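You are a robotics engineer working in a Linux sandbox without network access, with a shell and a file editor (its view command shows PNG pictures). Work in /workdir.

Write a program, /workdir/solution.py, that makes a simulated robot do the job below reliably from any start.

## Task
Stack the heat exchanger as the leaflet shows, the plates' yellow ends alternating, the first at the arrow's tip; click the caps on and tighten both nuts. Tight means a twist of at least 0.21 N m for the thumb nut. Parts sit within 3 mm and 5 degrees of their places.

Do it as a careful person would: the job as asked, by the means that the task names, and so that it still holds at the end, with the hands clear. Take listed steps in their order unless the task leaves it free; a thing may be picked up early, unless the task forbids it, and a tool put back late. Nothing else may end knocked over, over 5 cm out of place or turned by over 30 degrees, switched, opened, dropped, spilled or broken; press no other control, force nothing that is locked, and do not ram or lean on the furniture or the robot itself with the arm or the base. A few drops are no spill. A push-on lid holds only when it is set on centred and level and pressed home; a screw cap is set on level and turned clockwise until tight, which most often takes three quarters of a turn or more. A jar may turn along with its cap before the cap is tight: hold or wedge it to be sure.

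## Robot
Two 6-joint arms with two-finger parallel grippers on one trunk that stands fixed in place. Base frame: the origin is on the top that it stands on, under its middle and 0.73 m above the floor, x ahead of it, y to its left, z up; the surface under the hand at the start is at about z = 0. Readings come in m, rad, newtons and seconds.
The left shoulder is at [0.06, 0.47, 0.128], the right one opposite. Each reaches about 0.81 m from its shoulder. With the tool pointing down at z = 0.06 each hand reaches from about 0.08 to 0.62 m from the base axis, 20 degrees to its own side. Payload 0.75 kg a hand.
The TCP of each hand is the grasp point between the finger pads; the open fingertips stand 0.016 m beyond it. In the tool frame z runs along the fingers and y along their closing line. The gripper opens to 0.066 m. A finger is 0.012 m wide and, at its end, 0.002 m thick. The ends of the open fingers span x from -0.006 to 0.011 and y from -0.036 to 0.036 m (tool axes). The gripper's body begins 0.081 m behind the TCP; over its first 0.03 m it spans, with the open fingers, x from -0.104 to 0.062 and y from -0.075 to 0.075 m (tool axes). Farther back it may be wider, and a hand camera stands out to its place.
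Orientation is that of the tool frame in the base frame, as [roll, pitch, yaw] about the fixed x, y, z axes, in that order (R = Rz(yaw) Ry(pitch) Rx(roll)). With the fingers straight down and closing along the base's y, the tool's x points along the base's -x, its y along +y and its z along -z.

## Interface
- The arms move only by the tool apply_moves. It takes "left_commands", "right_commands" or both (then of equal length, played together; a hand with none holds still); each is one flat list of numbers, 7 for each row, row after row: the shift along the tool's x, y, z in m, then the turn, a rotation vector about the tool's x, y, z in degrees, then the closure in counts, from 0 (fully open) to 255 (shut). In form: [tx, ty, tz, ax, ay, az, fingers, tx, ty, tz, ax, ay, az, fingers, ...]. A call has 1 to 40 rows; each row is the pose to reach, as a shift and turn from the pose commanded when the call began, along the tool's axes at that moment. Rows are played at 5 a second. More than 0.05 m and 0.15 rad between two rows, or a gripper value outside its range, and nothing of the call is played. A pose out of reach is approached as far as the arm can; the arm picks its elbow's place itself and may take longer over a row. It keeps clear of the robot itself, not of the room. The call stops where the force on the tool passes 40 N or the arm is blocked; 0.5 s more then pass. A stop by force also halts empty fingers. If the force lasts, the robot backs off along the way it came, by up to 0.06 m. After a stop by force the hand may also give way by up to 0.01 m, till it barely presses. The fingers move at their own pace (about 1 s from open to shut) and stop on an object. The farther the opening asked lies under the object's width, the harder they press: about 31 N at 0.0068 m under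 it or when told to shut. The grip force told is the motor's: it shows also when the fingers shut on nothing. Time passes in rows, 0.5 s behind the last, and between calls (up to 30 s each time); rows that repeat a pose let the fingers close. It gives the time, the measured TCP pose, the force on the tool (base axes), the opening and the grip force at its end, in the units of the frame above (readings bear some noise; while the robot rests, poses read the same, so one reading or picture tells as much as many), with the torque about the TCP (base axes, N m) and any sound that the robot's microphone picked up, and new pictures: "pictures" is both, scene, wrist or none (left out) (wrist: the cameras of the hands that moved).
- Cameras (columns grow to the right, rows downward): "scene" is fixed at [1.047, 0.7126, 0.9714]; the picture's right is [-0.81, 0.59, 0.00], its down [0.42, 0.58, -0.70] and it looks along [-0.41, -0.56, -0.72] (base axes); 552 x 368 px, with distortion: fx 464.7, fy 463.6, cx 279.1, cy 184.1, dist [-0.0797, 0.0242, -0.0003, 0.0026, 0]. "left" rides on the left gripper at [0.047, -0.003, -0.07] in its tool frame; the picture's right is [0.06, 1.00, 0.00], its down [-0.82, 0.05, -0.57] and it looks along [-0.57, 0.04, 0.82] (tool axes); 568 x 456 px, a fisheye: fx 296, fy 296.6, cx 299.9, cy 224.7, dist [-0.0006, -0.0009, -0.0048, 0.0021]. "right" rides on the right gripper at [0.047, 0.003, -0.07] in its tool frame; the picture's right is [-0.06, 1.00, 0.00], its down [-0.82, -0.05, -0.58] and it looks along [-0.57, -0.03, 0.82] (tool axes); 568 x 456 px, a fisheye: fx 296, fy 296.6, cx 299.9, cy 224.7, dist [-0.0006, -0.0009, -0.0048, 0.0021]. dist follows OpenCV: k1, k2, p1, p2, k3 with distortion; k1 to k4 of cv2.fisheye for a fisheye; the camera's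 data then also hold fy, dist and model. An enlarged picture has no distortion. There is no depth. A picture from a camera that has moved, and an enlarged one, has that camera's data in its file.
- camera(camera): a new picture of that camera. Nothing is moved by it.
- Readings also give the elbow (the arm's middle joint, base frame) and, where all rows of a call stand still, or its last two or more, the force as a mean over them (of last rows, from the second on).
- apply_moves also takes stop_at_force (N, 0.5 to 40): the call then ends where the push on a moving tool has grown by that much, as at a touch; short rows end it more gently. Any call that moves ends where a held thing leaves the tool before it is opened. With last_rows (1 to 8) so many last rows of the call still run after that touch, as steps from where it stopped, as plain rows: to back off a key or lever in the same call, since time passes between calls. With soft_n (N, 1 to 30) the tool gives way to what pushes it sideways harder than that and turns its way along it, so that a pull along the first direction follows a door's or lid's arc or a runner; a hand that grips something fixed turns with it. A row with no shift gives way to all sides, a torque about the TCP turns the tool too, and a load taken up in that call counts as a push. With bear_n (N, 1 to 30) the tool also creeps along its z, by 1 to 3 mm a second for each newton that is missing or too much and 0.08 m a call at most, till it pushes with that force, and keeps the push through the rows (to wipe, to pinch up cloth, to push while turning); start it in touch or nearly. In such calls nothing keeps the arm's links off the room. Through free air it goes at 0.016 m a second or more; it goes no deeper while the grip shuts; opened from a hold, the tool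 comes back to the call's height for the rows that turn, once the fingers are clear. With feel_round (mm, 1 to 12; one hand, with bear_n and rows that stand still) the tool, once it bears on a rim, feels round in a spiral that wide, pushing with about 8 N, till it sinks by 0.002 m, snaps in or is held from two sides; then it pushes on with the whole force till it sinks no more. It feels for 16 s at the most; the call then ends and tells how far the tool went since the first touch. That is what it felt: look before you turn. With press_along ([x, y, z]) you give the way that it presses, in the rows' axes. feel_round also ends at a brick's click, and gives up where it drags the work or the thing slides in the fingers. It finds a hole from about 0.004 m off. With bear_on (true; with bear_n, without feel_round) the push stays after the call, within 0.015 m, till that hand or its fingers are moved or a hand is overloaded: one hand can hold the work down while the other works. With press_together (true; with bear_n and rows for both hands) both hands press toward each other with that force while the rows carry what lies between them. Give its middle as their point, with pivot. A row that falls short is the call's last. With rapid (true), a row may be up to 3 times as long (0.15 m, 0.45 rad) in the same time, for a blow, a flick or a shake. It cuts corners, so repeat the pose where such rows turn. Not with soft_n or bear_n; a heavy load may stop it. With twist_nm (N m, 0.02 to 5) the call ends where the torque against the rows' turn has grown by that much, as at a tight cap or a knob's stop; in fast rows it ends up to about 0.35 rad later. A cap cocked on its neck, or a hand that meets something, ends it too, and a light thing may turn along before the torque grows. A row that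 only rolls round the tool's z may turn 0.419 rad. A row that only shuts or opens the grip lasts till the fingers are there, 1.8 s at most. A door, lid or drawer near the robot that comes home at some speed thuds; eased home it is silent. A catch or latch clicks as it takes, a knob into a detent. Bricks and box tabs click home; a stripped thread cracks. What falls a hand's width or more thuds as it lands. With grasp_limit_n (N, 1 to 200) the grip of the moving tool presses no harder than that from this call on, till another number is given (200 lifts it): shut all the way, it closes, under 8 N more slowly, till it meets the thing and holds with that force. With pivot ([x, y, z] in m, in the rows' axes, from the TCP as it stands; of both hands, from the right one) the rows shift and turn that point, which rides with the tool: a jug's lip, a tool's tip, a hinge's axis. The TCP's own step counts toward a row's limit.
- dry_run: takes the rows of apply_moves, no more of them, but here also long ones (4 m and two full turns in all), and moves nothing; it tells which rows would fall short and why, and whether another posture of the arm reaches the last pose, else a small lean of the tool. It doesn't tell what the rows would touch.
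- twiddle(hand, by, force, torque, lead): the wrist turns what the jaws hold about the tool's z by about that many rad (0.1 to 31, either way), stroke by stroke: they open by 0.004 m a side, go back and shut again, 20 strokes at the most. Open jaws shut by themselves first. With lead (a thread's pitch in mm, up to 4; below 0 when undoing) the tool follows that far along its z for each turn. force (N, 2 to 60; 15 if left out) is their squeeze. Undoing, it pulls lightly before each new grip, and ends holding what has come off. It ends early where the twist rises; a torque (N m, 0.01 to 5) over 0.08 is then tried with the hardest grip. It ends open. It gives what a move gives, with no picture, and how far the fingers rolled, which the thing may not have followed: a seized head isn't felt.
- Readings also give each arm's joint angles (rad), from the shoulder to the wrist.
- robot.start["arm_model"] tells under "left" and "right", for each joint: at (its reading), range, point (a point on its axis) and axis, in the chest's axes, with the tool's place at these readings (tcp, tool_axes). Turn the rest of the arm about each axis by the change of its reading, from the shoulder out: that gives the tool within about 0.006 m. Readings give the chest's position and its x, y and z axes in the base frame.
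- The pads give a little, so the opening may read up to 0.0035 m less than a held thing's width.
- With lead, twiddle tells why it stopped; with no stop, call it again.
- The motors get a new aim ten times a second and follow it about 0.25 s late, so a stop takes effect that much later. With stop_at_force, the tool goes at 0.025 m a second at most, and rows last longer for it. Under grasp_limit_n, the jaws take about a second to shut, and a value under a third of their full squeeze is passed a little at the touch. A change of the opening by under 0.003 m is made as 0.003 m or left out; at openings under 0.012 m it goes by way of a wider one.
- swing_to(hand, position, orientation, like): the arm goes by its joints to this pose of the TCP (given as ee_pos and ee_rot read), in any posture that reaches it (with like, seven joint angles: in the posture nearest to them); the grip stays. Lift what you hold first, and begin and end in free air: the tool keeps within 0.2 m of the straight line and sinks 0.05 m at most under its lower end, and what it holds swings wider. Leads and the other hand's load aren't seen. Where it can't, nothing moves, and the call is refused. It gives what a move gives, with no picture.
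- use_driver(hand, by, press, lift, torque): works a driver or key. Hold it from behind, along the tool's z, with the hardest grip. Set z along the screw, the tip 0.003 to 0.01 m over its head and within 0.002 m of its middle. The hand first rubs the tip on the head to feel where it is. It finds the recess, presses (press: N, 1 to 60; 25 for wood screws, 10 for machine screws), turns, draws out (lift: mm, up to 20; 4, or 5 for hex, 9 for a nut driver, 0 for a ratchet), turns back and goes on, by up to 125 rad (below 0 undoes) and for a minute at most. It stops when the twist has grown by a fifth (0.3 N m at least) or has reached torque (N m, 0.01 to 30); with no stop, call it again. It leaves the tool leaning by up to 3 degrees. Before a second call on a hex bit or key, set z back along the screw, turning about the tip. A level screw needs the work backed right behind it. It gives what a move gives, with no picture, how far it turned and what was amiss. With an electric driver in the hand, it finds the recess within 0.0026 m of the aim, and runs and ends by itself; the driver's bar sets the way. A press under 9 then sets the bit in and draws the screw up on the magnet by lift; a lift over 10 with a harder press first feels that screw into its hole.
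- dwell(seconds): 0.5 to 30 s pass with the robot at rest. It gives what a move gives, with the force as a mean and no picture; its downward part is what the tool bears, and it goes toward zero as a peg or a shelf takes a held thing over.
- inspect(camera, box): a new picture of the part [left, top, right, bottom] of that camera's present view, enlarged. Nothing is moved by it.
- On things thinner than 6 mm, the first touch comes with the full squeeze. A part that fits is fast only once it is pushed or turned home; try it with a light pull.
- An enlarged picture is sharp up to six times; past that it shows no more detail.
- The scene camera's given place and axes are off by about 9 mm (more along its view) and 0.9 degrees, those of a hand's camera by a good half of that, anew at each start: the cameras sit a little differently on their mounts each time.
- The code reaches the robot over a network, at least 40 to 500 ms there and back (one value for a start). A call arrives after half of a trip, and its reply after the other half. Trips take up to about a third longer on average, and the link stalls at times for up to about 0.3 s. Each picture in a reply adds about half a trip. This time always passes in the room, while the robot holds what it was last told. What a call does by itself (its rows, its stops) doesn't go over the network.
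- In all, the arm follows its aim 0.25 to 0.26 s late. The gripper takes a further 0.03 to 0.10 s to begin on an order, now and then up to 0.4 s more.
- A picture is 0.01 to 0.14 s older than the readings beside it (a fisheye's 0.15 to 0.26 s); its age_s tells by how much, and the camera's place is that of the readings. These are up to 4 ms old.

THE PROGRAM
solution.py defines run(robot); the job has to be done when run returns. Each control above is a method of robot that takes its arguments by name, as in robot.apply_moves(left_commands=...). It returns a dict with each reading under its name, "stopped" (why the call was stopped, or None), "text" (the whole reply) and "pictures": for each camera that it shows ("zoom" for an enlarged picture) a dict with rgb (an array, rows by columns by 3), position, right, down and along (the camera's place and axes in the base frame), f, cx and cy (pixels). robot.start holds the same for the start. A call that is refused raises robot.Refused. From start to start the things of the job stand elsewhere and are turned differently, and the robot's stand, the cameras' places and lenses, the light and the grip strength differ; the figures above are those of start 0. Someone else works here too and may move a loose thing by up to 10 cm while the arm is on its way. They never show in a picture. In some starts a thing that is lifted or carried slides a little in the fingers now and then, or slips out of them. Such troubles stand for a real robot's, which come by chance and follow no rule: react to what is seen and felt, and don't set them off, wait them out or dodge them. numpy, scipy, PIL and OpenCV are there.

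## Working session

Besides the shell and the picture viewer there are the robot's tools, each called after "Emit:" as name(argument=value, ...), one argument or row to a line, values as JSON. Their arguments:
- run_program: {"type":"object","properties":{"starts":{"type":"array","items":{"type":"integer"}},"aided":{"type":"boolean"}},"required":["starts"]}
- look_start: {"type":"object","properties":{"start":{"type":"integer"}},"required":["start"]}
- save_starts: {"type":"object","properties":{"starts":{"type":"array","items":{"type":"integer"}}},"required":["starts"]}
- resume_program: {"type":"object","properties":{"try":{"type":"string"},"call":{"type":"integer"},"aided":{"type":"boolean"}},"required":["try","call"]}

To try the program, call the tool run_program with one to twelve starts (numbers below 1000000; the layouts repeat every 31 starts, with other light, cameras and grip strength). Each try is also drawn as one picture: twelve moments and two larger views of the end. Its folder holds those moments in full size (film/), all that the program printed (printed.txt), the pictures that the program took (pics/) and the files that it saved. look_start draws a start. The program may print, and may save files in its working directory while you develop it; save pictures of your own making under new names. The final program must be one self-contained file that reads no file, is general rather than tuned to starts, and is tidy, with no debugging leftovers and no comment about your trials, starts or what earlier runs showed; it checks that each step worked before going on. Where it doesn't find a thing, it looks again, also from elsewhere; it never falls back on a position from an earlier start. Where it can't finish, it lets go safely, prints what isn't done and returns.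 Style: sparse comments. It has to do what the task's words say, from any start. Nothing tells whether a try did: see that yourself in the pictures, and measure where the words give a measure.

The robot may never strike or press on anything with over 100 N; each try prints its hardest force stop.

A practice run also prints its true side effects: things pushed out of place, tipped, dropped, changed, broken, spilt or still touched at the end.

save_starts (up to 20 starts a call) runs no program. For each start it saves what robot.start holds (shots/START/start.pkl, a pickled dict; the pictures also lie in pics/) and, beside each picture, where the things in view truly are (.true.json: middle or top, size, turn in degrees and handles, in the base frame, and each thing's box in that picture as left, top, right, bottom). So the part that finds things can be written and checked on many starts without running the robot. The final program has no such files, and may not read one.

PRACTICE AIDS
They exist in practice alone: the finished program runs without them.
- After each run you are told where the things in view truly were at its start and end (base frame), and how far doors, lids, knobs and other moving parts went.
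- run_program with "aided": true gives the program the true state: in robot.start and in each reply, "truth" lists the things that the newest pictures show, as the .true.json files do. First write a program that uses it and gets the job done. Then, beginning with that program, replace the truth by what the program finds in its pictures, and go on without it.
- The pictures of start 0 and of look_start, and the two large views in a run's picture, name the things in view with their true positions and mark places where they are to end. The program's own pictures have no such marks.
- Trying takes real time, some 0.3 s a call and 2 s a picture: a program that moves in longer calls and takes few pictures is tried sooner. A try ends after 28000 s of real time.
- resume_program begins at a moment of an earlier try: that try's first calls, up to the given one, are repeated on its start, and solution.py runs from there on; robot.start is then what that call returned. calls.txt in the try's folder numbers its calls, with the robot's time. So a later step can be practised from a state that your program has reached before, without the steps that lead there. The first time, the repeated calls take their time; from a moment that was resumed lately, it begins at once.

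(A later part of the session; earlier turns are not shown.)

```bash
cd /workdir && ls -la src dev && wc -l src/* && cat src/p5_job.py
```

```text
dev:
total 164
drwxr-xr-x 2 agent agent 4096 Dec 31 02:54 .
drwxr-xr-x 8 agent agent 4096 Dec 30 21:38 ..
-rw-r--r-- 1 agent agent  630 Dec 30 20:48 a2.py
-rw-r--r-- 1 agent agent 1590 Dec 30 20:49 a3.py
-rw-r--r-- 1 agent agent  960 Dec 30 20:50 a4.py
-rw-r--r-- 1 agent agent  593 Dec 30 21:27 a5.py
-rw-r--r-- 1 agent agent 2099 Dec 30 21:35 a6.py
-rw-r--r-- 1 agent agent 1263 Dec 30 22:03 a7.py
-rw-r--r-- 1 agent agent  552 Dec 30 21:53 build.py
-rw-r--r-- 1 agent agent 2909 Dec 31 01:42 dbg.py
-rw-r--r-- 1 agent agent 1766 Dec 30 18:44 e1.py
-rw-r--r-- 1 agent agent 1108 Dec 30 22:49 e10.py
-rw-r--r-- 1 agent agent 1609 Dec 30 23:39 e11.py
-rw-r--r-- 1 agent agent 2993 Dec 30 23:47 e12.py
-rw-r--r-- 1 agent agent 2445 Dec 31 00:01 e13.py
-rw-r--r-- 1 agent agent 2608 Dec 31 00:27 e14.py
-rw-r--r-- 1 agent agent 3051 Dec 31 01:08 e15.py
-rw-r--r-- 1 agent agent 2499 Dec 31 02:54 e16.py
-rw-r--r-- 1 agent agent  934 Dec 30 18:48 e2.py
-rw-r--r-- 1 agent agent 1468 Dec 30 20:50 e3.py
-rw-r--r-- 1 agent agent  500 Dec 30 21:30 e4.py
-rw-r--r-- 1 agent agent 1265 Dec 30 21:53 e5.py
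-rw-r--r-- 1 agent agent  403 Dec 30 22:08 e6.py
-rw-r--r-- 1 agent agent 1912 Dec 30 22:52 e7.py
-rw-r--r-- 1 agent agent 2224 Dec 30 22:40 e8.py
-rw-r--r-- 1 agent agent 2021 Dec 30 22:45 e9.py
-rw-r--r-- 1 agent agent 2191 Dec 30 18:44 explib.py
-rw-r--r-- 1 agent agent 1229 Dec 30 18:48 kin.py
-rw-r--r-- 1 agent agent 2359 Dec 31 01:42 load.py
-rwxr-xr-x 1 agent agent   98 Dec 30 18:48 mk.sh
-rw-r--r-- 1 agent agent  648 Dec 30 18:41 mont.py
-rw-r--r-- 1 agent agent 1035 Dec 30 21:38 t1.py
-rw-r--r-- 1 agent agent  712 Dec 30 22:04 t2.py
-rw-r--r-- 1 agent agent  676 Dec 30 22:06 t3.py
-rw-r--r-- 1 agent agent  469 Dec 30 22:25 t4.py
-rw-r--r-- 1 agent agent  727 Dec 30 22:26 t5.py
-rw-r--r-- 1 agent agent  905 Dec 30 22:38 t6.py
-rw-r--r-- 1 agent agent  232 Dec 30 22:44 t7.py
-rw-r--r-- 1 agent agent  643 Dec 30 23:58 t8.py
-rw-r--r-- 1 agent agent 3681 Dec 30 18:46 vis0.py
-rw-r--r-- 1 agent agent 3165 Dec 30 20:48 vis1.py

src:
total 88
drwxr-xr-x 2 agent agent  4096 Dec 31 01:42 .
drwxr-xr-x 8 agent agent  4096 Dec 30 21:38 ..
-rw-r--r-- 1 agent agent  5896 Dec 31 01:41 p1_geometry.py
-rw-r--r-- 1 agent agent 18740 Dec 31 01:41 p2_vision.py
-rw-r--r-- 1 agent agent 12897 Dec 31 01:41 p3_arm.py
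-rw-r--r-- 1 agent agent  4550 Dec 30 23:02 p4_calib.py
-rw-r--r-- 1 agent agent 27037 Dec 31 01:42 p5_job.py
  175 src/p1_geometry.py
  366 src/p2_vision.py
  256 src/p3_arm.py
   79 src/p4_calib.py
  550 src/p5_job.py
 1426 total

# ---------------------------------------------------------------- the job

# Views over the left half of the work area: TCP, heading, lean and roll. The right hand mirrors them.
LOOKOUTS = (((0.42, 0.42, 0.17), 0, 15, 0), ((0.46, 0.42, 0.17), -90, 0, 0), ((0.46, 0.26, 0.17), -90, 0, 0),
            ((0.46, 0.12, 0.17), -90, -12, 0), ((0.43, 0.24, 0.16), -45, 0, 15), ((0.44, 0.28, 0.16), 0, 25, 0),
            ((0.43, 0.28, 0.16), 45, 0, -15), ((0.42, 0.04, 0.16), 90, 25, 0), ((0.52, 0.20, 0.16), 90, 30, 0),
            ((0.46, 0.30, 0.16), 150, -10, 0), ((0.45, 0.33, 0.16), 90, 10, 0))
PARKING = (0.38, 0.42, 0.2)
LOOSE_KINDS = (PLATE, COVER, CAP, SLEEVE, NUT)
LOOK_HEIGHT = 45 * MM
HOVER = 7 * MM
TRIES = 5

STACK_HEIGHT = PLATES * PLATE.height + COVER.height
NUT_LOOSE = ROD_HEIGHT + 5 * MM  # a nut's top over the base where its thread begins to bite
NUT_TIGHT = STACK_HEIGHT + SLEEVE.height + NUT.height
THREAD_PITCH = 1.25 * MM
STROKE = 4.8
TIGHT_TWIST = 0.25  # what the wrist reads, with its own friction, at a twist of 0.21 N m

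# The leaflet's order: each part and its seat in the base's frame.
SEATS = ([(PLATE, level((0, 0, (layer + 1) * PLATE.height), layer * np.pi)) for layer in range(PLATES)]
         + [(COVER, shift(z=STACK_HEIGHT))]
         + [(CAP, level(port + (STACK_HEIGHT + CAP.height) * Z)) for port in PORTS]
         + [(SLEEVE, level(hole + (STACK_HEIGHT + SLEEVE.height) * Z)) for hole in HOLES]
         + [(NUT, level(hole + NUT_LOOSE * Z)) for hole in HOLES])


class Part:
    def __init__(self, kind, pose, seen=1):
        self.kind, self.pose, self.seen = kind, pose, seen
        self.tight = False

    @property
    def cloud(self):
        return carry(self.pose, self.kind.cloud)


class Grip:
    """A way to carry a part from source to seat; hold is the tool's pose in the part's frame."""

    def __init__(self, cost, arm, part, hold, source, seat):
        self.cost, self.arm, self.part, self.hold, self.source, self.seat = cost, arm, part, hold, source, seat


def hold(depth, lean, offset):
    """The tool in a part's frame, with the fingertips' lowest corner at that depth."""
    tips = hand_pose((0, 0, TIP_HALF * np.sin(abs(lean)) - depth), 0)
    return tips @ shift(x=-offset) @ turn(1, lean) @ shift(-TIP_X, 0, -TIP_Z)


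def bite(held):
    """How far the fingertips reach under a held part's top."""
    return -carry(inverse(held), FINGERTIPS * (1, 0, 1))[:, 2].min()


def grasps(arm, kind):
    return abs(arm.gap - kind.width + 1.5 * MM) < 3.5 * MM


def close_to(a, b, distance, angle):
    step = difference(a, b)
    return np.linalg.norm(step[:3]) < distance and np.linalg.norm(step[3:]) < angle


class Job:
    def __init__(self, robot):
        self.robot = robot
        self.arms = [Arm(robot, "left"), Arm(robot, "right")]
        self.arm = self.arms[0]  # the one whose turn it is
        self.mat = 0.01
        self.base, self.surveyed = None, False
        self.loose, self.fitted = [], []
        self.grip = None  # of the part that was taken and isn't fitted yet
        self.held = None  # its pose in the tool's frame, while it is in the fingers

    # ---- knowing the table

    def seat(self, ahead=0):
        return self.base.pose @ SEATS[len(self.fitted) + ahead][1]

    def needed(self, kind):
        return sum(other is kind for other, _ in SEATS[len(self.fitted):])

    def supply(self, kind):
        """The loose parts of a kind; where too many were seen, the surest."""
        return sorted((part for part in self.loose if part.kind is kind), key=lambda part: -part.seen)[:self.needed(kind)]

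    def missing(self):
        return [kind for kind in LOOSE_KINDS if len(self.supply(kind)) < self.needed(kind)]

    def obstacles(self, without=None):
        clouds = [part.cloud for part in self.loose + self.fitted if part is not without]
        if self.base:
            x, y, _ = self.base.pose[:3, 3]
            leaflet = [(x - 0.13 - z / 2, y + side, z) for z in np.arange(0, 0.28, 0.02) for side in np.arange(-0.26, 0.2, 0.02)]
            clouds += [self.base.cloud, leaflet]
        return np.vstack(clouds or [[(0, 0, 0)]])

    def park(self, arm):
        goal = hand_pose(np.multiply(PARKING, (1, arm.sign, 1)), 0)
        if np.linalg.norm(arm.tool[:3, 3] - goal[:3, 3]) > 0.06:
            arm.travel(goal, self.obstacles(), margin=30 * MM)

    def take_turn(self, arm):
        """Gets the other arm out of the way."""
        self.park(self.arms[self.arms.index(arm) - 1])
        self.arm = arm

    def tour(self, arm):
        self.take_turn(arm)
        arm.set_gap(OPEN_GAP)
        for position, heading, lean, roll in LOOKOUTS:
            goal = hand_pose(np.multiply(position, (1, arm.sign, 1)), arm.sign * heading * DEG, lean * DEG, arm.sign * roll * DEG)
            arm.travel(arm.within_reach(goal), self.obstacles())
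            yield arm.look()

    def survey(self):
        """Calibrates the arms and finds the base and the parts."""
        for arm in self.arms:
            arm.regain_command()
        pictures = [picture for arm in self.arms for picture in self.tour(arm)]
        views = [(picture, kind, inverse(picture.pose) @ sighting.pose) for picture in pictures
                 for kind in (BASE, PLATE, COVER) for sighting in picture.detect(kind, self.mat)]
        self.mat = calibrate(self.arms, views)
        for picture in pictures:
            picture.tool = picture.arm.true_tool(picture.angles)
            picture.pose = picture.tool @ picture.arm.mount()
        bases = [picture.pose @ local for picture, kind, local in views if kind is BASE]
        if len(bases) < 2:
            raise Trouble("the base wasn't found")
        self.base = Part(BASE, consensus(bases))
        self.base.pose[2, 3] = self.mat + BASE.rest
        self.take_stock(pictures)
        for arm in self.arms[::-1]:
            self.overlook(arm)
            spread = np.r_[3 * MM, 3 * MM, 0.7 * MM, 0.15 * DEG, 0.15 * DEG, 0.3 * DEG]
            sighting = arm.look().fit(base_outline, self.base.pose, spread, 2.5 * MM)
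            print(f"   base {np.round(difference(self.base.pose, sighting.pose) * 1e3, 1)} s{sighting.score:.2f} v{sighting.share:.2f}")  # DBG
            if sighting.score < BASE.least_score:
                raise Trouble("the base isn't where it was surveyed")
            arm.aim_off = sighting.pose @ inverse(self.base.pose)
        self.surveyed = True

    def overlook(self, arm):
        """Brings the camera over the base, leaning toward the hand's own side."""
        self.take_turn(arm)
        x, y, z = self.base.pose[:3, 3]
        goal = hand_pose((x, y + arm.sign * 10 * MM, z + ROD_HEIGHT + 22 * MM + TIP_Z), arm.sign * 90 * DEG, 24 * DEG)
        arm.travel(arm.within_reach(goal), self.obstacles(), margin=10 * MM)

    def take_stock(self, pictures):
        self.loose = []
        for kind in LOOSE_KINDS:
            poses = [sighting.pose for picture in pictures for sighting in self.loose_in(picture, kind)]
            for group in groups(poses, 10 * MM):
                print(f"   stock {kind.name} {show(consensus([poses[i] for i in group]))} x{len(group)}")  # DBG2
                if len(self.supply(kind)) < self.needed(kind):
                    self.loose.append(Part(kind, consensus([poses[i] for i in group]), len(group)))
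            print(f"   stock {kind.name} {[len(group) for group in groups(poses, 10 * MM)]}")  # DBG

    def loose_in(self, picture, kind):
        return [sighting for sighting in picture.detect(kind, self.mat)
                if BASE.solid.distance(carry(inverse(self.base.pose), sighting.pose[:3, 3]) * (1, 1, 0) - 5 * MM * Z) > 0
                and -3 * MM < sighting.pose[2, 3] - self.mat - kind.height < 25 * MM]

    def refresh(self, picture, target=None):
        """Brings the list of loose parts up to date with a picture."""
        for part in list(self.loose):
            if part is target or picture.shows(part.cloud).mean() > 0.7 and apart(part.pose, picture.pose) < 0.17:
                sighting = picture.locate(part.kind, part.pose)
                if sighting:
                    print(f"   refresh {part.kind.name} {show(part.pose)} -> {show(sighting.pose)} s{sighting.score:.2f} v{sighting.share:.2f}")  # DBG2
                    part.pose, part.seen = sighting.pose, part.seen + 1
                elif part is target:
                    self.loose.remove(part)
        for kind in LOOSE_KINDS:
            for sighting in self.loose_in(picture, kind) if self.needed(kind) else []:
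                if all(apart(sighting.pose, part.pose) > 0.7 * kind.width for part in self.loose if part.kind is kind):
                    print(f"   new {kind.name} {show(sighting.pose)} s{sighting.score:.2f}")  # DBG
                    self.loose.append(Part(kind, sighting.pose))

    def search(self):
        """Looks round until every part is accounted for."""
        for arm in sorted(self.arms, key=lambda arm: arm is not self.arm):
            for picture in self.tour(arm):
                self.refresh(picture)
                if not self.missing():
                    return
        raise Trouble(f"a {self.missing()[0].name} can't be found")

    def close_look(self, kind, pose):
        """A picture of a part, enlarged if it is small, that allows for the rods and what is fitted."""
        arm = self.arm
        picture = arm.look(pose[:3, 3] - kind.height / 3 * Z, 28 * MM) if kind.round else arm.look()
        picture.screens = [(rod, arm.aim_off @ self.base.pose) for rod in RODS if kind.round]
        picture.screens += [(part.kind.solid, arm.aim_off @ part.pose) for part in self.fitted
                            if part.kind.round and apart(part.pose, pose) > 10 * MM]
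        return picture

    def sits(self, kind, seat):
        """Whether the hand's camera shows the part lying in its seat."""
        seat = self.arm.aim_off @ seat
        sighting = self.close_look(kind, seat).locate(kind, seat)
        print(f"   placed {sighting and np.round(difference(seat, sighting.pose) * 1e3, 1)} {sighting and round(sighting.score, 2)}")  # DBG
        return bool(sighting) and close_to(seat, sighting.pose, 3.5 * MM, 3 * DEG)

    # ---- planning

    def strain(self, arm, tool, lift, gap, obstacles):
        """How awkward it is to come down to the pose from that high; infinite if it can't be done."""
        if not (arm.reaches(tool, FAR_REACH) and arm.reaches(raised(tool, lift), FAR_REACH)):
            return np.inf
        room = hand_clearance(tool, gap, obstacles)
        if room < 1 * MM:
            return np.inf
        stretch = max(arm.stretch(tool), arm.stretch(raised(tool, lift)))
        return max(stretch - 0.58, 0) / MM + 3 * max(7 - room / MM, 0) + 2 * abs(arm.solve(tool)[5]) ** 2

    def touching(self, kind, seat):
        """The part's pose where it meets the tips of the posts that it goes on."""
        return raised(seat, NOZZLE_HEIGHT if kind is CAP else self.base.pose[2, 3] + ROD_HEIGHT + kind.height - seat[2, 3])

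    def grips(self, parts, seat):
        """The best grip for each part that can be brought down on the seat."""
        kind, best = parts[0].kind, {}
        spins = [turn(2, angle * DEG) for angle in range(0, 360, 15 if kind.round else 180)]
        offsets = [0] if kind.round else [0, 10 * MM, 20 * MM]
        around = {part: self.obstacles(without=part) for part in parts}
        release = raised(seat, max(kind.depth - kind.height, 0) + 1.5 * MM)
        lift = self.touching(kind, seat)[2, 3] + HOVER + 3 * MM * kind.round - release[2, 3]
        for arm, lean, offset in itertools.product(self.arms, np.arange(0, 44, 4) * DEG, offsets):
            tool = hold(kind.depth, lean, offset)
            placing = np.array([self.strain(arm, release @ spin @ tool, lift, kind.width + 4 * MM, around[parts[0]]) for spin in spins])
            if np.isinf(placing).all():
                continue
            for part in parts:
                tool = hold(min(kind.depth, part.pose[2, 3] - self.mat - 0.5 * MM), lean, offset)
                picking = np.array([self.strain(arm, part.pose @ spin @ tool, 25 * MM, kind.width + 10 * MM, around[part])
                                    for spin in spins])
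                i, j = (np.argmin(picking + placing),) * 2 if kind is PLATE else (picking.argmin(), placing.argmin())
                cost = picking[i] + placing[j] + 0.7 * lean / DEG + 0.6 * abs(offset) / MM
                if cost < (best[part].cost if part in best else np.inf):
                    best[part] = (Grip(cost, arm, part, spins[i] @ tool, part.pose, seat) if kind is PLATE else
                                  Grip(cost, arm, part, tool, part.pose @ spins[i], seat @ spins[j]))
        return best

    def choose(self, kind):
        """The grip for the next seat that leaves the easiest work for the later ones."""
        parts = self.supply(kind)
        options = [self.grips(parts, self.seat(ahead)) for ahead in range(len(parts))]
        costs = [[option[part].cost * (1 - 0.01 * ahead) if part in option else 1e3 * (1 + (ahead == 0)) for part in parts]
                 for ahead, option in enumerate(options)]
        grip = options[0].get(parts[linear_sum_assignment(costs)[1][0]])
        if not grip:
            raise Trouble(f"no {kind.name} can be brought to its seat")
        return grip

    # ---- handling

    def pick(self, grip):
        """Takes the part and lifts it a little."""
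        arm, part, kind = grip.arm, grip.part, grip.part.kind
        print(f"{kind.name} {len(self.fitted)}: {arm.side} cost {grip.cost:.0f} {show(grip.source)} lean {180 - tilt_of(grip.hold) / DEG:.0f} t={arm.reply['time_s']}")  # DBG
        self.take_turn(arm)
        arm.set_gap(min(kind.width + 12 * MM, OPEN_GAP))
        part.pose = grip.source
        arm.travel(arm.within_reach(raised(part.pose @ grip.hold, LOOK_HEIGHT)), self.obstacles())
        self.refresh(arm.look(), part)
        if part not in self.loose or not close_to(part.pose, grip.source, 8 * MM, 10 * DEG):
            raise Trouble(f"the {kind.name} is no longer where it was")
        arm.move(raised(part.pose @ grip.hold, kind.depth + 4 * MM))
        sighting = self.close_look(kind, part.pose).locate(kind, part.pose)
        if not sighting or not close_to(sighting.pose, part.pose, 4 * MM, 5 * DEG):
            self.loose.remove(part)
            raise Trouble(f"the {kind.name} is no longer where it was")
        print(f"   before grip {show(part.pose)} -> {show(sighting.pose)} s{sighting.score:.2f} v{sighting.share:.2f}")  # DBG
        grip.source = part.pose = sighting.pose
        goal = part.pose @ grip.hold
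        arm.move(goal, speed=0.04)
        arm.settle(goal, 1.2 * MM, rise=1.2 * MM)
        held = inverse(arm.tool) @ part.pose
        arm.set_gap(0)
        print(f"   gripped gap {arm.gap * 1e3:.1f} force {arm.force} off {np.round(difference(goal, arm.tool) * 1e3, 1)}")  # DBG
        if not grasps(arm, kind):
            raise Trouble(f"the fingers missed the {kind.name}")
        held[1, 3] = 0
        self.grip, self.held = grip, held
        self.loose.remove(part)
        arm.move(raised(goal, 15 * MM), speed=0.05)

    def check_hand(self):
        """Sees how the part lies in the fingers."""
        arm, kind = self.arm, self.grip.part.kind
        if not grasps(arm, kind):
            raise Trouble(f"the {kind.name} has slipped out")
        picture = self.close_look(kind, arm.tool @ self.held)
        pitch = 0.4 * DEG if kind.round else 8 * DEG
        slides = [picture.tool @ self.held @ shift(z=-drop * MM) for drop in (0, 5, 10)]
        sighting = picture.best_fit(kind, slides, np.r_[6 * MM, MM, 6 * MM, 0.25 * pitch, pitch, 2 * DEG])
        if not sighting:
            tipped = [slide @ turn(1, angle * DEG) for slide in slides for angle in (-12, 12, -24, 24)]
            sighting = picture.best_fit(kind, tipped, np.r_[6 * MM, MM, 6 * MM, 2 * DEG, 8 * DEG, 2 * DEG])
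        if not sighting:
            raise Trouble(f"the {kind.name} isn't seen in the fingers")
        held = inverse(picture.tool) @ sighting.pose
        print(f"   in hand {np.round(difference(self.held, held) * 1e3, 1)} s{sighting.score:.2f} v{sighting.share:.2f} bite {bite(held) * 1e3:.1f} gap {arm.gap * 1e3:.1f} force {arm.force}")  # DBG
        self.held = held

    def bring(self, pose):
        load = carry(self.held, self.grip.part.kind.cloud)
        self.arm.travel(self.arm.within_reach(pose @ inverse(self.held)), self.obstacles(), load)

    def enter(self, seat):
        """Lowers the part until the tips of its posts are in its holes."""
        arm, kind = self.arm, self.grip.part.kind
        touching = self.touching(kind, seat)
        above = raised(touching, HOVER)
        for _ in range(3):
            self.check_hand()
            arm.move(above @ inverse(self.held))
            arm.settle(above @ inverse(self.held), 0.7 * MM, carry(self.held, kind.holes))
            print(f"   hover {np.round((carry(arm.tool @ self.held, kind.holes) - carry(touching, kind.holes)) * 1e3, 1).tolist()}")  # DBG
            arm.move(raised(touching, -8 * MM) @ inverse(self.held), speed=0.02, learn=False)
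            self.check_hand()
            sunk = carry(touching, kind.holes) - carry(arm.tool @ self.held, kind.holes)
            print(f"   entered {np.round(-sunk * 1e3, 1).tolist()}")  # DBG
            if sunk[:, 2].min() > 2.5 * MM and np.abs(sunk[:, :2]).max() < 3 * MM:
                return
            arm.move(raised(arm.tool, HOVER + 12 * MM))
        raise Trouble(f"the {kind.name} doesn't go on")

    def lower(self, seat):
        """Slides the part down its posts as far as the fingers can go."""
        arm, kind = self.arm, self.grip.part.kind
        for _ in range(8):
            height = (arm.tool @ self.held)[2, 3] - seat[2, 3]
            lowest = max(bite(self.held) - kind.height, 0) + 1.5 * MM
            if height < lowest + 3 * MM:
                return
            arm.move(raised(seat, max(lowest, height - 40 * MM)) @ inverse(self.held), speed=0.04, learn=False)
            self.check_hand()
        raise Trouble(f"the {kind.name} sticks on its way down")

    def let_go(self, kind):
        self.arm.set_gap(min(kind.width + 8 * MM, OPEN_GAP) if kind.round else OPEN_GAP)
        self.held = None
        self.arm.move(raised(self.arm.tool, 35 * MM))

    def cap_seat(self, seat):
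        """The held cap's seat, corrected for the cover's play on the rods."""
        cover = self.fitted[PLATES].pose
        picture = self.close_look(COVER, cover)
        picture.screens.append((CAP.solid, picture.tool @ self.held))
        spread = np.r_[MM, MM, 0.7 * MM, 0.15 * DEG, 0.15 * DEG, 0.5 * DEG]
        sighting = picture.fit(cover_outline, self.arm.aim_off @ cover, spread, 2.5 * MM)
        print(f"   cover {np.round(difference(self.arm.aim_off @ cover, sighting.pose) * 1e3, 1)} s{sighting.score:.2f} v{sighting.share:.2f}")  # DBG
        return (sighting.pose @ inverse(cover) if sighting.score > 0.5 else self.arm.aim_off) @ seat

    def click_home(self, seat):
        arm, goal = self.arm, seat @ inverse(self.held)
        arm.move(goal, speed=0.02, learn=False)
        for force in range(5, 55, 5):
            arm.press(goal, force)
            print(f"   press {force} {arm.force} {np.round(difference(seat, arm.tool @ self.held) * 1e3, 1)}")  # DBG
            if arm.snapped or arm.force[2] > 33:
                break
        arm.relax()
        if not arm.snapped:
            raise Trouble("the cap doesn't click")

    def fit_next(self):
        """Fetches the next part and puts it in its seat."""
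        kind = SEATS[len(self.fitted)][0]
        if not self.supply(kind):
            self.search()
        grip = self.choose(kind)
        self.pick(grip)
        seat = self.arm.aim_off @ grip.seat
        self.bring(raised(self.touching(kind, seat), HOVER + 6 * MM))
        if kind is CAP:
            seat, self.arm.snapped = self.cap_seat(grip.seat), False
        self.enter(seat)
        if kind is CAP:
            self.click_home(seat)
        elif kind is not NUT:
            self.lower(seat)
        self.let_go(kind)
        if not self.sits(kind, grip.seat):
            raise Trouble(f"the {kind.name} isn't in its seat")
        self.fitted.append(Part(kind, self.seat()))
        self.grip = None

    # ---- the nuts

    def nut_hold(self, arm, pose):
        """The upright hand round a nut, turned back for a stroke."""
        goal = level(pose[:3, 3]) @ hold(11 * MM, 0, -TIP_X)
        return goal @ turn(2, -STROKE / 2 - arm.angles_for(goal)[5])

    def find_nut(self, pose):
        picture = self.close_look(NUT, pose)
        picture.screens = []
        sighting = picture.best_fit(NUT, [pose, raised(pose, 4 * MM)], np.r_[4 * MM, 4 * MM, 6 * MM, np.full(3, DEG)])
        print(f"   nut {sighting and show(sighting.pose)} {sighting and round(sighting.score, 2)} over base {sighting and round((sighting.pose[2, 3] - self.base.pose[2, 3]) * 1e3, 1)}")  # DBG
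        if not sighting:
            raise Trouble("the nut isn't seen on its rod")
        return sighting.pose

    def tighten(self, nut):
        """Screws a nut down stroke by stroke, until it is tight and goes no farther."""
        arm = min(self.arms, key=lambda arm: arm.stretch(self.nut_hold(arm, nut.pose)))
        self.take_turn(arm)
        arm.set_gap(NUT.width + 8 * MM)
        arm.travel(raised(self.nut_hold(arm, arm.aim_off @ nut.pose), 20 * MM), self.obstacles(), margin=8 * MM)
        pose = self.find_nut(arm.aim_off @ nut.pose)
        arm.move(self.nut_hold(arm, pose), speed=0.03)
        floor = (arm.aim_off @ self.base.pose)[2, 3] + NUT_TIGHT
        twists = []
        for _ in range(14):
            arm.settle(self.nut_hold(arm, pose), 0.8 * MM, rise=1.5 * MM)
            arm.set_gap(0)
            arm.relax()
            if not grasps(arm, NUT):
                raise Trouble("the fingers missed the nut")
            stalled, pose[:2, 3] = self.stroke(twists)
            arm.relax()
            arm.set_gap(50 * MM)
            if stalled:
                break
            arm.roll(-STROKE, 0.41)
            pose[2, 3] = max(floor, pose[2, 3] - THREAD_PITCH * STROKE / (2 * np.pi))
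        arm.move(raised(arm.tool, 25 * MM))
        nut.pose[2, 3] = self.find_nut(pose)[2, 3]
        if not stalled or max(twists) < TIGHT_TWIST or nut.pose[2, 3] > floor + 4.5 * MM:
            raise Trouble("the nut isn't tight")
        nut.tight = True

    def stroke(self, twists):
        """Turns the gripped nut, in steps that shrink as the twist grows.

        Tells whether the nut stalled, and the middle that the hand went round.
        """
        arm, left, track = self.arm, STROKE, [self.arm.tool]
        while left > 0.05:
            step = min(left, np.clip((TIGHT_TWIST - max(twists[-3:], default=1)) / 0.1, 0.12, 1.6))
            arm.roll(step, 0.3)
            left -= step
            twists.append(arm.twist)
            walked = apart(track[-1], arm.tool) > 0.7 * MM + 2.5 * MM * step  # the pads roll on a nut that stands
            print(f"   turn {step:.2f} twist {arm.twist:.2f} walk {apart(track[-1], arm.tool) * 1e3:.1f} gap {arm.gap * 1e3:.1f} z {(arm.tool[2, 3] - self.base.pose[2, 3]) * 1e3:.1f} force {np.round(arm.force)}")  # DBG
            track.append(arm.tool)
            if arm.twist > 1.5 * TIGHT_TWIST or walked and max(twists) > 0.2 or sum(t > TIGHT_TWIST for t in twists) > 30:
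                return True, track[0][:2, 3]
            if not grasps(arm, NUT):
                raise Trouble("the nut slid out of the fingers")
        return False, (np.max(track, axis=0) + np.min(track, axis=0))[:2, 3] / 2

    # ---- after trouble

    def put_back(self):
        """Returns the part in the hand to where it was taken."""
        arm, grip, kind = self.arm, self.grip, self.grip.part.kind
        pose = arm.tool @ self.held
        if apart(pose, self.base.pose) < 0.1:
            arm.move(raised(arm.tool, max(self.base.pose[2, 3] + ROD_HEIGHT + kind.height + 12 * MM - pose[2, 3], 0)), speed=0.03)
        arm.regain_command()
        self.bring(raised(grip.source, 15 * MM))
        with contextlib.suppress(Trouble):
            self.check_hand()
        arm.move(grip.source @ inverse(self.held), speed=0.02, learn=False)
        self.loose.append(Part(kind, grip.source, grip.part.seen))
        self.grip = None
        self.let_go(kind)

    def clear_hands(self):
        arm = self.arm
        if self.held is not None and arm.gap > 3 * MM and not (self.grip.part.kind is CAP and arm.snapped):
            self.put_back()
        if arm.closure == 255 and arm.gap > 3 * MM:
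            arm.set_gap(arm.gap + 10 * MM)
        self.held = None
        arm.move(arm.within_reach(raised(arm.tool, np.clip(0.18 - arm.tool[2, 3], 0, 50 * MM))))
        for arm in self.arms:
            if not arm.in_step:
                arm.regain_command()

    def recover(self):
        """Empties the hands and finds out how things lie now."""
        self.clear_hands()
        if not self.surveyed or len(self.fitted) == len(SEATS):
            return
        self.arm.set_gap(OPEN_GAP)
        self.refresh(self.arm.look())
        debug_state(self, "cleared")  # DBG
        if self.grip:
            kind = self.grip.part.kind
            if self.missing():
                self.overlook(self.arm)
                if self.sits(kind, self.seat()):
                    self.fitted.append(Part(kind, self.seat()))
            self.grip = None
        if self.missing():
            self.search()

    # ---- the whole

    def next_step(self):
        """What is to be done next, and a way to do it."""
        if not self.surveyed:
            return "finding the parts", self.survey
        if len(self.fitted) < len(SEATS):
            return f"fitting part {len(self.fitted) + 1} of {len(SEATS)}, a {SEATS[len(self.fitted)][0].name}", self.fit_next
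        for nut in self.fitted[-2:]:
            if not nut.tight:
                return "tightening the nuts", lambda: self.tighten(nut)
        return None, None

    def work(self):
        failures = 0
        while self.next_step()[0]:
            try:
                if failures:
                    self.recover()
                self.next_step()[1]()
                failures = 0
                debug_state(self, "done")  # DBG
            except Trouble as trouble:
                failures += 1
                debug_trouble(self, trouble)  # DBG
                if failures > TRIES:
                    print(f"Not done: {self.next_step()[0]}, and all after it, as {trouble}.")
                    return

    def withdraw(self):
        for _ in range(3):
            with contextlib.suppress(Trouble):
                self.clear_hands()
                for arm in self.arms:
                    self.park(arm)
                return


def run(robot):
    job = Job(robot)
    try:
        job.work()
    finally:
        job.withdraw()
```

```bash
cd /workdir && cat src/p3_arm.py && cat dev/build.py dev/dbg.py
```

```text
# ---------------------------------------------------------------- the arms

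UPPER_ARM, FOREARM, HAND_LENGTH = np.array([0.06, 0, 0.3]), 0.3, 0.1997
FULL_REACH = np.linalg.norm(UPPER_ARM) + FOREARM
EASY_REACH, FAR_REACH = FULL_REACH - 12 * MM, FULL_REACH - 5 * MM
LOWEST_ANGLES = np.array([-3.0, -1.7, 0.3, -3.0, 0.25, -3.0])
HIGHEST_ANGLES = np.array([3.0, 1.2, 3.0, 3.0, 2.15, 3.0])
# Each joint's friction: where it rests relative to its command after rising or falling.
JOINT_LAG = np.array([[-1.5, 4, 0, -4.5, -4.5, -4.5], [3.5, 45, 14, 1.5, 4.5, 4]]) * 1e-3
JOINT_STIFFNESS = np.array([250, 250, 300, 80, 65, 60])
# Unknowns of an arm: joint offsets, give under gravity, camera shift and turn, and their likely sizes.
CALIBRATION_SPREAD = np.r_[np.full(6, 0.03), np.full(4, 0.02), np.full(3, 6 * MM), np.full(3, 0.012)]


class Trouble(Exception):
    """A step failed; it may be tried again."""


class Arm:
    """Moves one hand to true poses, allowing for joint offsets and friction."""

    def __init__(self, robot, side):
        self.robot, self.side = robot, side
        self.sign = 1 if side == "left" else -1
        self.shoulder = np.add(robot.start["chest position"], robot.start["arm_model"][side]["point"][1])
        self.calibration = np.zeros(len(CALIBRATION_SPREAD))
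        self.lag = JOINT_LAG.copy()
        self.closure = 0
        self.snapped = False
        self.aim_off = np.eye(4)  # from the surveyed base to where this arm sees it
        self.take(robot.start)
        self.given_mount = inverse(self.forward(self.angles)) @ camera_frame(robot.start["pictures"][side])
        self.lose_command()

    def forward(self, q):
        upper = (turn(2, q[0]) @ turn(1, q[1]))[:3, :3]
        fore = upper @ turn(1, q[2])[:3, :3]
        hand = fore @ (turn(2, q[3]) @ turn(1, q[4]) @ turn(2, q[5]))[:3, :3]
        return frame(hand, self.shoulder + upper @ UPPER_ARM + FOREARM * fore[:, 2] + HAND_LENGTH * hand[:, 2])

    def wrist(self, tool):
        return tool[:3, 3] - HAND_LENGTH * tool[:3, 2] - self.shoulder

    def stretch(self, tool):
        return np.linalg.norm(self.wrist(tool))

    def solve(self, tool):
        wrist, upper = self.wrist(tool), np.linalg.norm(UPPER_ARM)
        bend = np.arccos(np.clip((wrist @ wrist - upper ** 2 - FOREARM ** 2) / (2 * upper * FOREARM), -1, 1))
        rise = np.arctan2(np.hypot(*wrist[:2]), wrist[2]) - np.arctan2(FOREARM * np.sin(bend), upper + FOREARM * np.cos(bend))
        crank, swing = np.arctan2(UPPER_ARM[0], UPPER_ARM[2]), np.arctan2(wrist[1], wrist[0])
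        hand = (turn(2, swing) @ turn(1, rise + bend))[:3, :3].T @ tool[:3, :3]
        return np.array([swing, rise - crank, bend + crank, np.arctan2(hand[1, 2], hand[0, 2]),
                         np.arccos(np.clip(hand[2, 2], -1, 1)), np.arctan2(hand[2, 1], -hand[2, 0])])

    def reaches(self, tool, most=EASY_REACH):
        if self.stretch(tool) > most:
            return False
        q = self.solve(tool)
        return bool(((q > LOWEST_ANGLES) & (q < HIGHEST_ANGLES)).all())

    def joint_errors(self, q, calibration):
        fore = q[1] + q[2]
        levers = [0.5 * (np.sin(q[1] + 0.2) + np.sin(fore)) - 0.85, np.sin(fore) - 1,
                  np.sin(q[3]) * np.sin(q[4]) * np.sin(fore), np.sin(fore + q[4])]
        return calibration[:6] + np.r_[0, calibration[6:10] * levers, 0]

    def true_tool(self, q, calibration=None):
        return self.forward(q + self.joint_errors(q, self.calibration if calibration is None else calibration))

    def mount(self, calibration=None):
        return self.given_mount @ nudge((self.calibration if calibration is None else calibration)[10:])

    def angles_for(self, tool):
        q = self.solve(tool)
        return q - self.joint_errors(q, self.calibration)

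    @property
    def tool(self):
        return self.true_tool(self.angles)

    def take(self, reply):
        self.reply = reply
        rotation = Rotation.from_euler("xyz", reply[self.side + "_ee_rot"]).as_matrix()
        self.angles = self.solve(frame(rotation, reply[self.side + "_ee_pos"]))
        self.gap = reply[self.side + "_finger_gap"]
        self.twist = -rotation[:, 2] @ reply[self.side + "_torque"]
        self.snapped |= "snap" in reply["text"]
        self.force = np.array(reply.get(self.side + "_mean force", reply[self.side + "_contact_force"]))

    def lose_command(self):
        """The commanded pose is not reported; after a stop it can only be estimated."""
        self.command, self.in_step = self.forward(self.angles - self.lag.mean(0)), False

    def regain_command(self):
        """Commands the present pose absolutely. Needs free air."""
        goal = self.forward(self.angles - self.lag.mean(0))
        try:
            self.take(self.robot.swing_to(hand=self.side, position=goal[:3, 3].tolist(),
                                          orientation=Rotation.from_matrix(goal[:3, :3]).as_euler("xyz").tolist(),
                                          like=list(self.reply[self.side + "_joint angles"])))
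            self.command, self.in_step = goal, not self.reply["stopped"]
        except self.robot.Refused:
            pass

    def send(self, rows):
        try:
            self.take(self.robot.apply_moves(**{self.side + "_commands": np.ravel(rows).astype(float).tolist()}))
        except self.robot.Refused as refusal:
            raise Trouble(f"a move of the {self.side} arm was refused: {refusal}") from None
        debug_reply(self)  # DBG
        if self.reply["stopped"]:
            self.lose_command()
            raise Trouble(f"the {self.side} arm was {self.reply['stopped']}")

    def play(self, commands):
        """Sends commanded poses as rows."""
        rows, last = [], self.command
        for pose in commands:
            step = difference(last, pose)
            count = int(max(np.linalg.norm(step[:3]) / 0.048, np.linalg.norm(step[3:]) / 0.145)) + 1
            rows += [last @ nudge(step * k / count) for k in range(1, count + 1)]
            last = pose
        while rows:
            steps = [difference(self.command, pose) for pose in rows[:40]]
            steps = list(itertools.takewhile(lambda s: np.linalg.norm(s[3:]) < 2.9, steps))
            self.send([(*s[:3], *s[3:] / DEG, self.closure) for s in steps])
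            self.command, rows = rows[len(steps) - 1], rows[len(steps):]

    def follow(self, path, learn=True):
        """Goes through true tool poses, leading each joint by its friction."""
        band, commands, anchor = 1.5e-3, [], self.angles
        for tool in path:
            q = self.angles_for(tool)
            anchor = np.clip(anchor, q - band, q + band)
            way = (q - anchor) / band
            commands.append(self.forward(q - self.lag.mean(0) + way * (self.lag[1] - self.lag[0]) / 2))
        moved = np.abs(q - self.angles) > 4e-3
        self.play(commands + commands[-1:] * 2)
        if learn and self.in_step:
            miss = np.clip(self.angles - q, -8e-3, 8e-3) * moved
            self.lag += miss * np.array([0.15 + 0.15 * (way > 0.9), 0.15 + 0.15 * (way < -0.9)])

    def move(self, goal, speed=0.1, learn=True):
        self.follow(straight(self.tool, goal, speed), learn)

    def settle(self, goal, tolerance, points=np.zeros((1, 3)), rise=3 * MM, tries=8):
        """Repeats small moves until the given points of the tool are in place."""
        for attempt in range(tries):
            miss = carry(self.tool, points) - carry(goal, points)
            print(f"   settle {attempt} {np.round(miss * 1e3, 1).tolist()}")  # DBG2
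            slack = 1 + 0.1 * attempt
            if np.linalg.norm(miss[:, :2], axis=1).max() < tolerance * slack and np.abs(miss[:, 2]).max() < rise * slack:
                return
            self.move(goal)

    def press(self, goal, force):
        """Winds the soft joints up so that the tool, held up at the goal, pushes straight down."""
        q = self.angles_for(goal)
        lift = np.array([self.forward(q + 1e-5 * e)[2, 3] - self.forward(q)[2, 3] for e in np.eye(6)]) / 1e-5
        lag = np.where(lift < 0, self.lag[0], self.lag[1])
        self.play([self.forward(q - lag - force * lift / JOINT_STIFFNESS)] * 3)

    def relax(self):
        """Takes the strain out of the joints."""
        self.play(straight(self.command, self.forward(self.angles - self.lag.mean(0))))

    def roll(self, angle, pace):
        """Turns the hand about its axis by that much a row."""
        count = int(abs(angle) / pace) + 1
        self.send([(0, 0, 0, 0, 0, angle * min(k + 1, count) / count / DEG, self.closure) for k in range(count + 1)])
        self.command = self.command @ turn(2, angle)

    def within_reach(self, tool):
        """The pose, set more upright and drawn toward the shoulder as far as the joints demand."""
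        for _ in range(3):
            q = self.solve(tool)
            q[4] = min(q[4], HIGHEST_ANGLES[4] - 0.05)
            tool = frame(self.forward(q)[:3, :3], tool[:3, 3])
        wrist = self.wrist(tool)
        excess = np.hypot(*wrist[:2]) - np.sqrt(max(EASY_REACH ** 2 - wrist[2] ** 2, 0.01))
        return shift(*(-max(excess, 0) * wrist[:2] / np.hypot(*wrist[:2]))) @ tool

    def route(self, goal):
        """Poses that swing round the shoulder to the goal without tipping a load."""
        def polar(tool):
            offset = tool[:3, 3] - self.shoulder
            swing, heading = np.arctan2(offset[1], offset[0]), np.arctan2(-tool[0, 1], tool[1, 1])
            lean = Rotation.from_matrix(tool[:3, :3].T @ hand_pose((0, 0, 0), heading)[:3, :3]).as_rotvec()
            roll = self.solve(tool)[5]
            return np.r_[swing, np.hypot(*offset[:2]), tool[2, 3], wrap(heading - swing + roll) - roll, lean]

        def pose(v):
            position = (*(self.shoulder[:2] + v[1] * np.array([np.cos(v[0]), np.sin(v[0])])), v[2])
            return hand_pose(position, v[0] + v[3]) @ nudge(np.r_[0, 0, 0, -v[4:]])

        start = polar(self.tool)
        step = polar(goal) - start
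        seconds = max(np.linalg.norm(step[:3] * (0.55, 1, 1)) / 0.12, np.linalg.norm(np.r_[step[0] + step[3], step[4:]]) / 0.45)
        return [pose(start + step * s) for s in np.r_[0, eased(seconds)]]

    def travel(self, goal, obstacles, load=np.empty((0, 3)), margin=15 * MM):
        """Goes to the goal, passing as low over the obstacles as the margin allows."""
        body, route = np.vstack([hand_cloud(self.gap), load]), self.route(goal)
        rows = np.arange(len(route))
        for _ in range(2):
            heights = np.array([tool[2, 3] + max(0, margin - headroom(carry(tool, body), obstacles, 30 * MM)) for tool in route])
            heights = (heights - 12 * MM * np.maximum(np.abs(rows[:, None] - rows) - 1, 0)).max(1)
            route = [self.within_reach(raised(tool, height - tool[2, 3])) for tool, height in zip(route, heights)]
        self.follow(straight(self.tool, route[0]) + route[1:] + straight(route[-1], goal))
        if np.linalg.norm(self.tool[:3, 3] - goal[:3, 3]) > 20 * MM:
            self.lose_command()
            raise Trouble(f"the {self.side} hand didn't get to where it was sent")

    def set_gap(self, gap):
        """Works the fingers while the arm holds still."""
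        self.closure = int(np.clip(255 * (1 - gap / OPEN_GAP), 0, 255))
        self.play([self.command] * 3)

    def look(self, around=None, radius=0.0):
        """A new picture; with a point, enlarged about it."""
        if around is None:
            data = self.robot.camera(camera=self.side)["pictures"][self.side]
            self.lens = data
        else:
            plain = Picture(self.lens, self.tool, self.mount(), self.gap)
            half = np.clip(radius * plain.focal[0] / np.linalg.norm(around - plain.pose[:3, 3]), 48, 150)
            middle = np.clip(plain.pixels(around), half, np.array(plain.rgb.shape[1::-1]) - half)
            box = [int(v) for v in (*(middle - half), *(middle + half))]
            data = self.robot.inspect(camera=self.side, box=box)["pictures"]["zoom"]
        picture = Picture(data, self.tool, self.mount(), self.gap)
        picture.arm, picture.angles = self, self.angles
        debug_picture(picture)  # DBG
        return picture


def camera_frame(data):
    u, _, v = np.linalg.svd(np.array([data["right"], data["down"], data["along"]]).T)
    return frame(u @ v, data["position"])


def straight(start, goal, speed=0.1):
    step = difference(start, goal)
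    seconds = max(np.linalg.norm(step[:3]) / speed, np.linalg.norm(step[3:]) / 0.4)
    return [start @ nudge(step * s) for s in eased(seconds)]


def eased(seconds):
    """Shares of the way at five rows a second, with a gentle start and end."""
    count = max(1, int(np.ceil(5 * seconds)))
    if count > 2:
        count += 2
    pace = np.minimum(np.minimum(np.arange(count) + 1, np.arange(count, 0, -1)), 3.0)
    return np.cumsum(pace) / pace.sum()


import sys,glob,re
mode=sys.argv[1]; extra=sys.argv[2:]
src=''.join(open(f).read() for f in sorted(glob.glob('/workdir/src/p*.py')))
lines=src.split('\n')
if mode=='final': lines=[l for l in lines if '# DBG' not in l]
elif mode=='dbg': lines=[l for l in lines if '# DBG2' not in l]
src='\n'.join(lines).rstrip()+'\n'
if mode!='final': src+='\n'+open('/workdir/dev/dbg.py').read()
for f in extra: src+='\n'+open('/workdir/dev/'+f).read()
open('/workdir/solution.py','w').write(src)
compile(src,'solution.py','exec'); print(len(src.split('\n')),'lines')
import pickle as _pk, os as _os, time as _time
np.set_printoptions(precision=2, suppress=True, linewidth=220)
_LOG = []
def debug_picture(p):
    _LOG.append(dict(data=p.data, tool=p.tool, pose=p.pose, gap=p.gap, side=p.arm.side, angles=p.angles, given=p.arm.given_mount, shoulder=p.arm.shoulder, calibration=p.arm.calibration.copy(), read=p.arm.angles.copy(), t=p.arm.reply.get('time_s')))
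    p.index = len(_LOG) - 1
def debug_save():
    _pk.dump(_LOG, open('log.pkl', 'wb'))
def show(p):
    return '[%s y%.1f t%.1f]'%(' '.join('%.1f'%v for v in p[:3,3]*1e3),yaw_of(p)/DEG,tilt_of(p)/DEG)
_KINDS = {k.name: k for k in (BASE,) + LOOSE_KINDS}
class _Counter:
    def __init__(s, robot): s._r, s.n = robot, 0; s.start, s.Refused = robot.start, robot.Refused
    def __getattr__(s, name):
        f = getattr(s._r, name)
        def g(**k):
            s.n += 1
            return f(**k)
        return g
import builtins as _b
_OUT = open('out.txt', 'w')
def print(*a, **k):
    _b.print(*a, **k, file=_OUT); _OUT.flush()
def debug_reply(arm):
    extra = [l for l in arm.reply['text'].split('\n') if l and not l.startswith(('left_', 'right_', 'time_s', 'chest', 'left joints', 'right joints'))]
    if extra: print('   reply:', ' / '.join(extra)[:600])
def debug_state(job, tag):
    save_state(job, f'{job.robot.n}_{tag}')
def debug_trouble(job, trouble):
    line = f'TROUBLE call {job.robot.n} t={job.arm.reply["time_s"]:.0f} pic {len(_LOG)} step {len(job.fitted)} {job.arm.side} at {show(job.arm.tool)}: {str(trouble)[:110]}'
    print(line); _b.print(line)
def save_state(job, tag):
    import copy, io
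    class P(_pk.Pickler):
        def persistent_id(s, o):
            if o is job.robot: return ('robot',)
            if isinstance(o, Kind): return ('kind', o.name)
            if isinstance(o, type) and o.__name__ in ('Job', 'Arm', 'Part', 'Grip'): return ('class', o.__name__)
        def reducer_override(s, o):
            if type(o).__name__ in ('Job', 'Arm', 'Part', 'Grip'): return (object.__new__, (type(o),), o.__dict__)
            return NotImplemented
    with open(f'state_{tag}.pkl', 'wb') as f: P(f).dump(job)
    print(f'## state {tag} t={max(a.reply["time_s"] for a in job.arms)}')
def load_state(robot, path):
    class U(_pk.Unpickler):
        def persistent_load(s, k):
            return robot if k[0] == 'robot' else _KINDS[k[1]] if k[0] == 'kind' else globals()[k[1]]
    return U(open(path, 'rb')).load()
def debug_run(job):
    import traceback
    t0 = _time.time()
    try:
        try: job.work()
        finally: job.withdraw()
    except Exception: print(traceback.format_exc()); _b.print(traceback.format_exc()[-400:])
    _b.print(f'fitted {len(job.fitted)} tight {[p.tight for p in job.fitted[16:]]} t={job.arm.reply["time_s"]:.0f} real {_time.time() - t0:.0f} cpu {_time.process_time():.0f}')
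    debug_save()
def run(robot):
    debug_run(Job(_Counter(robot)))
```

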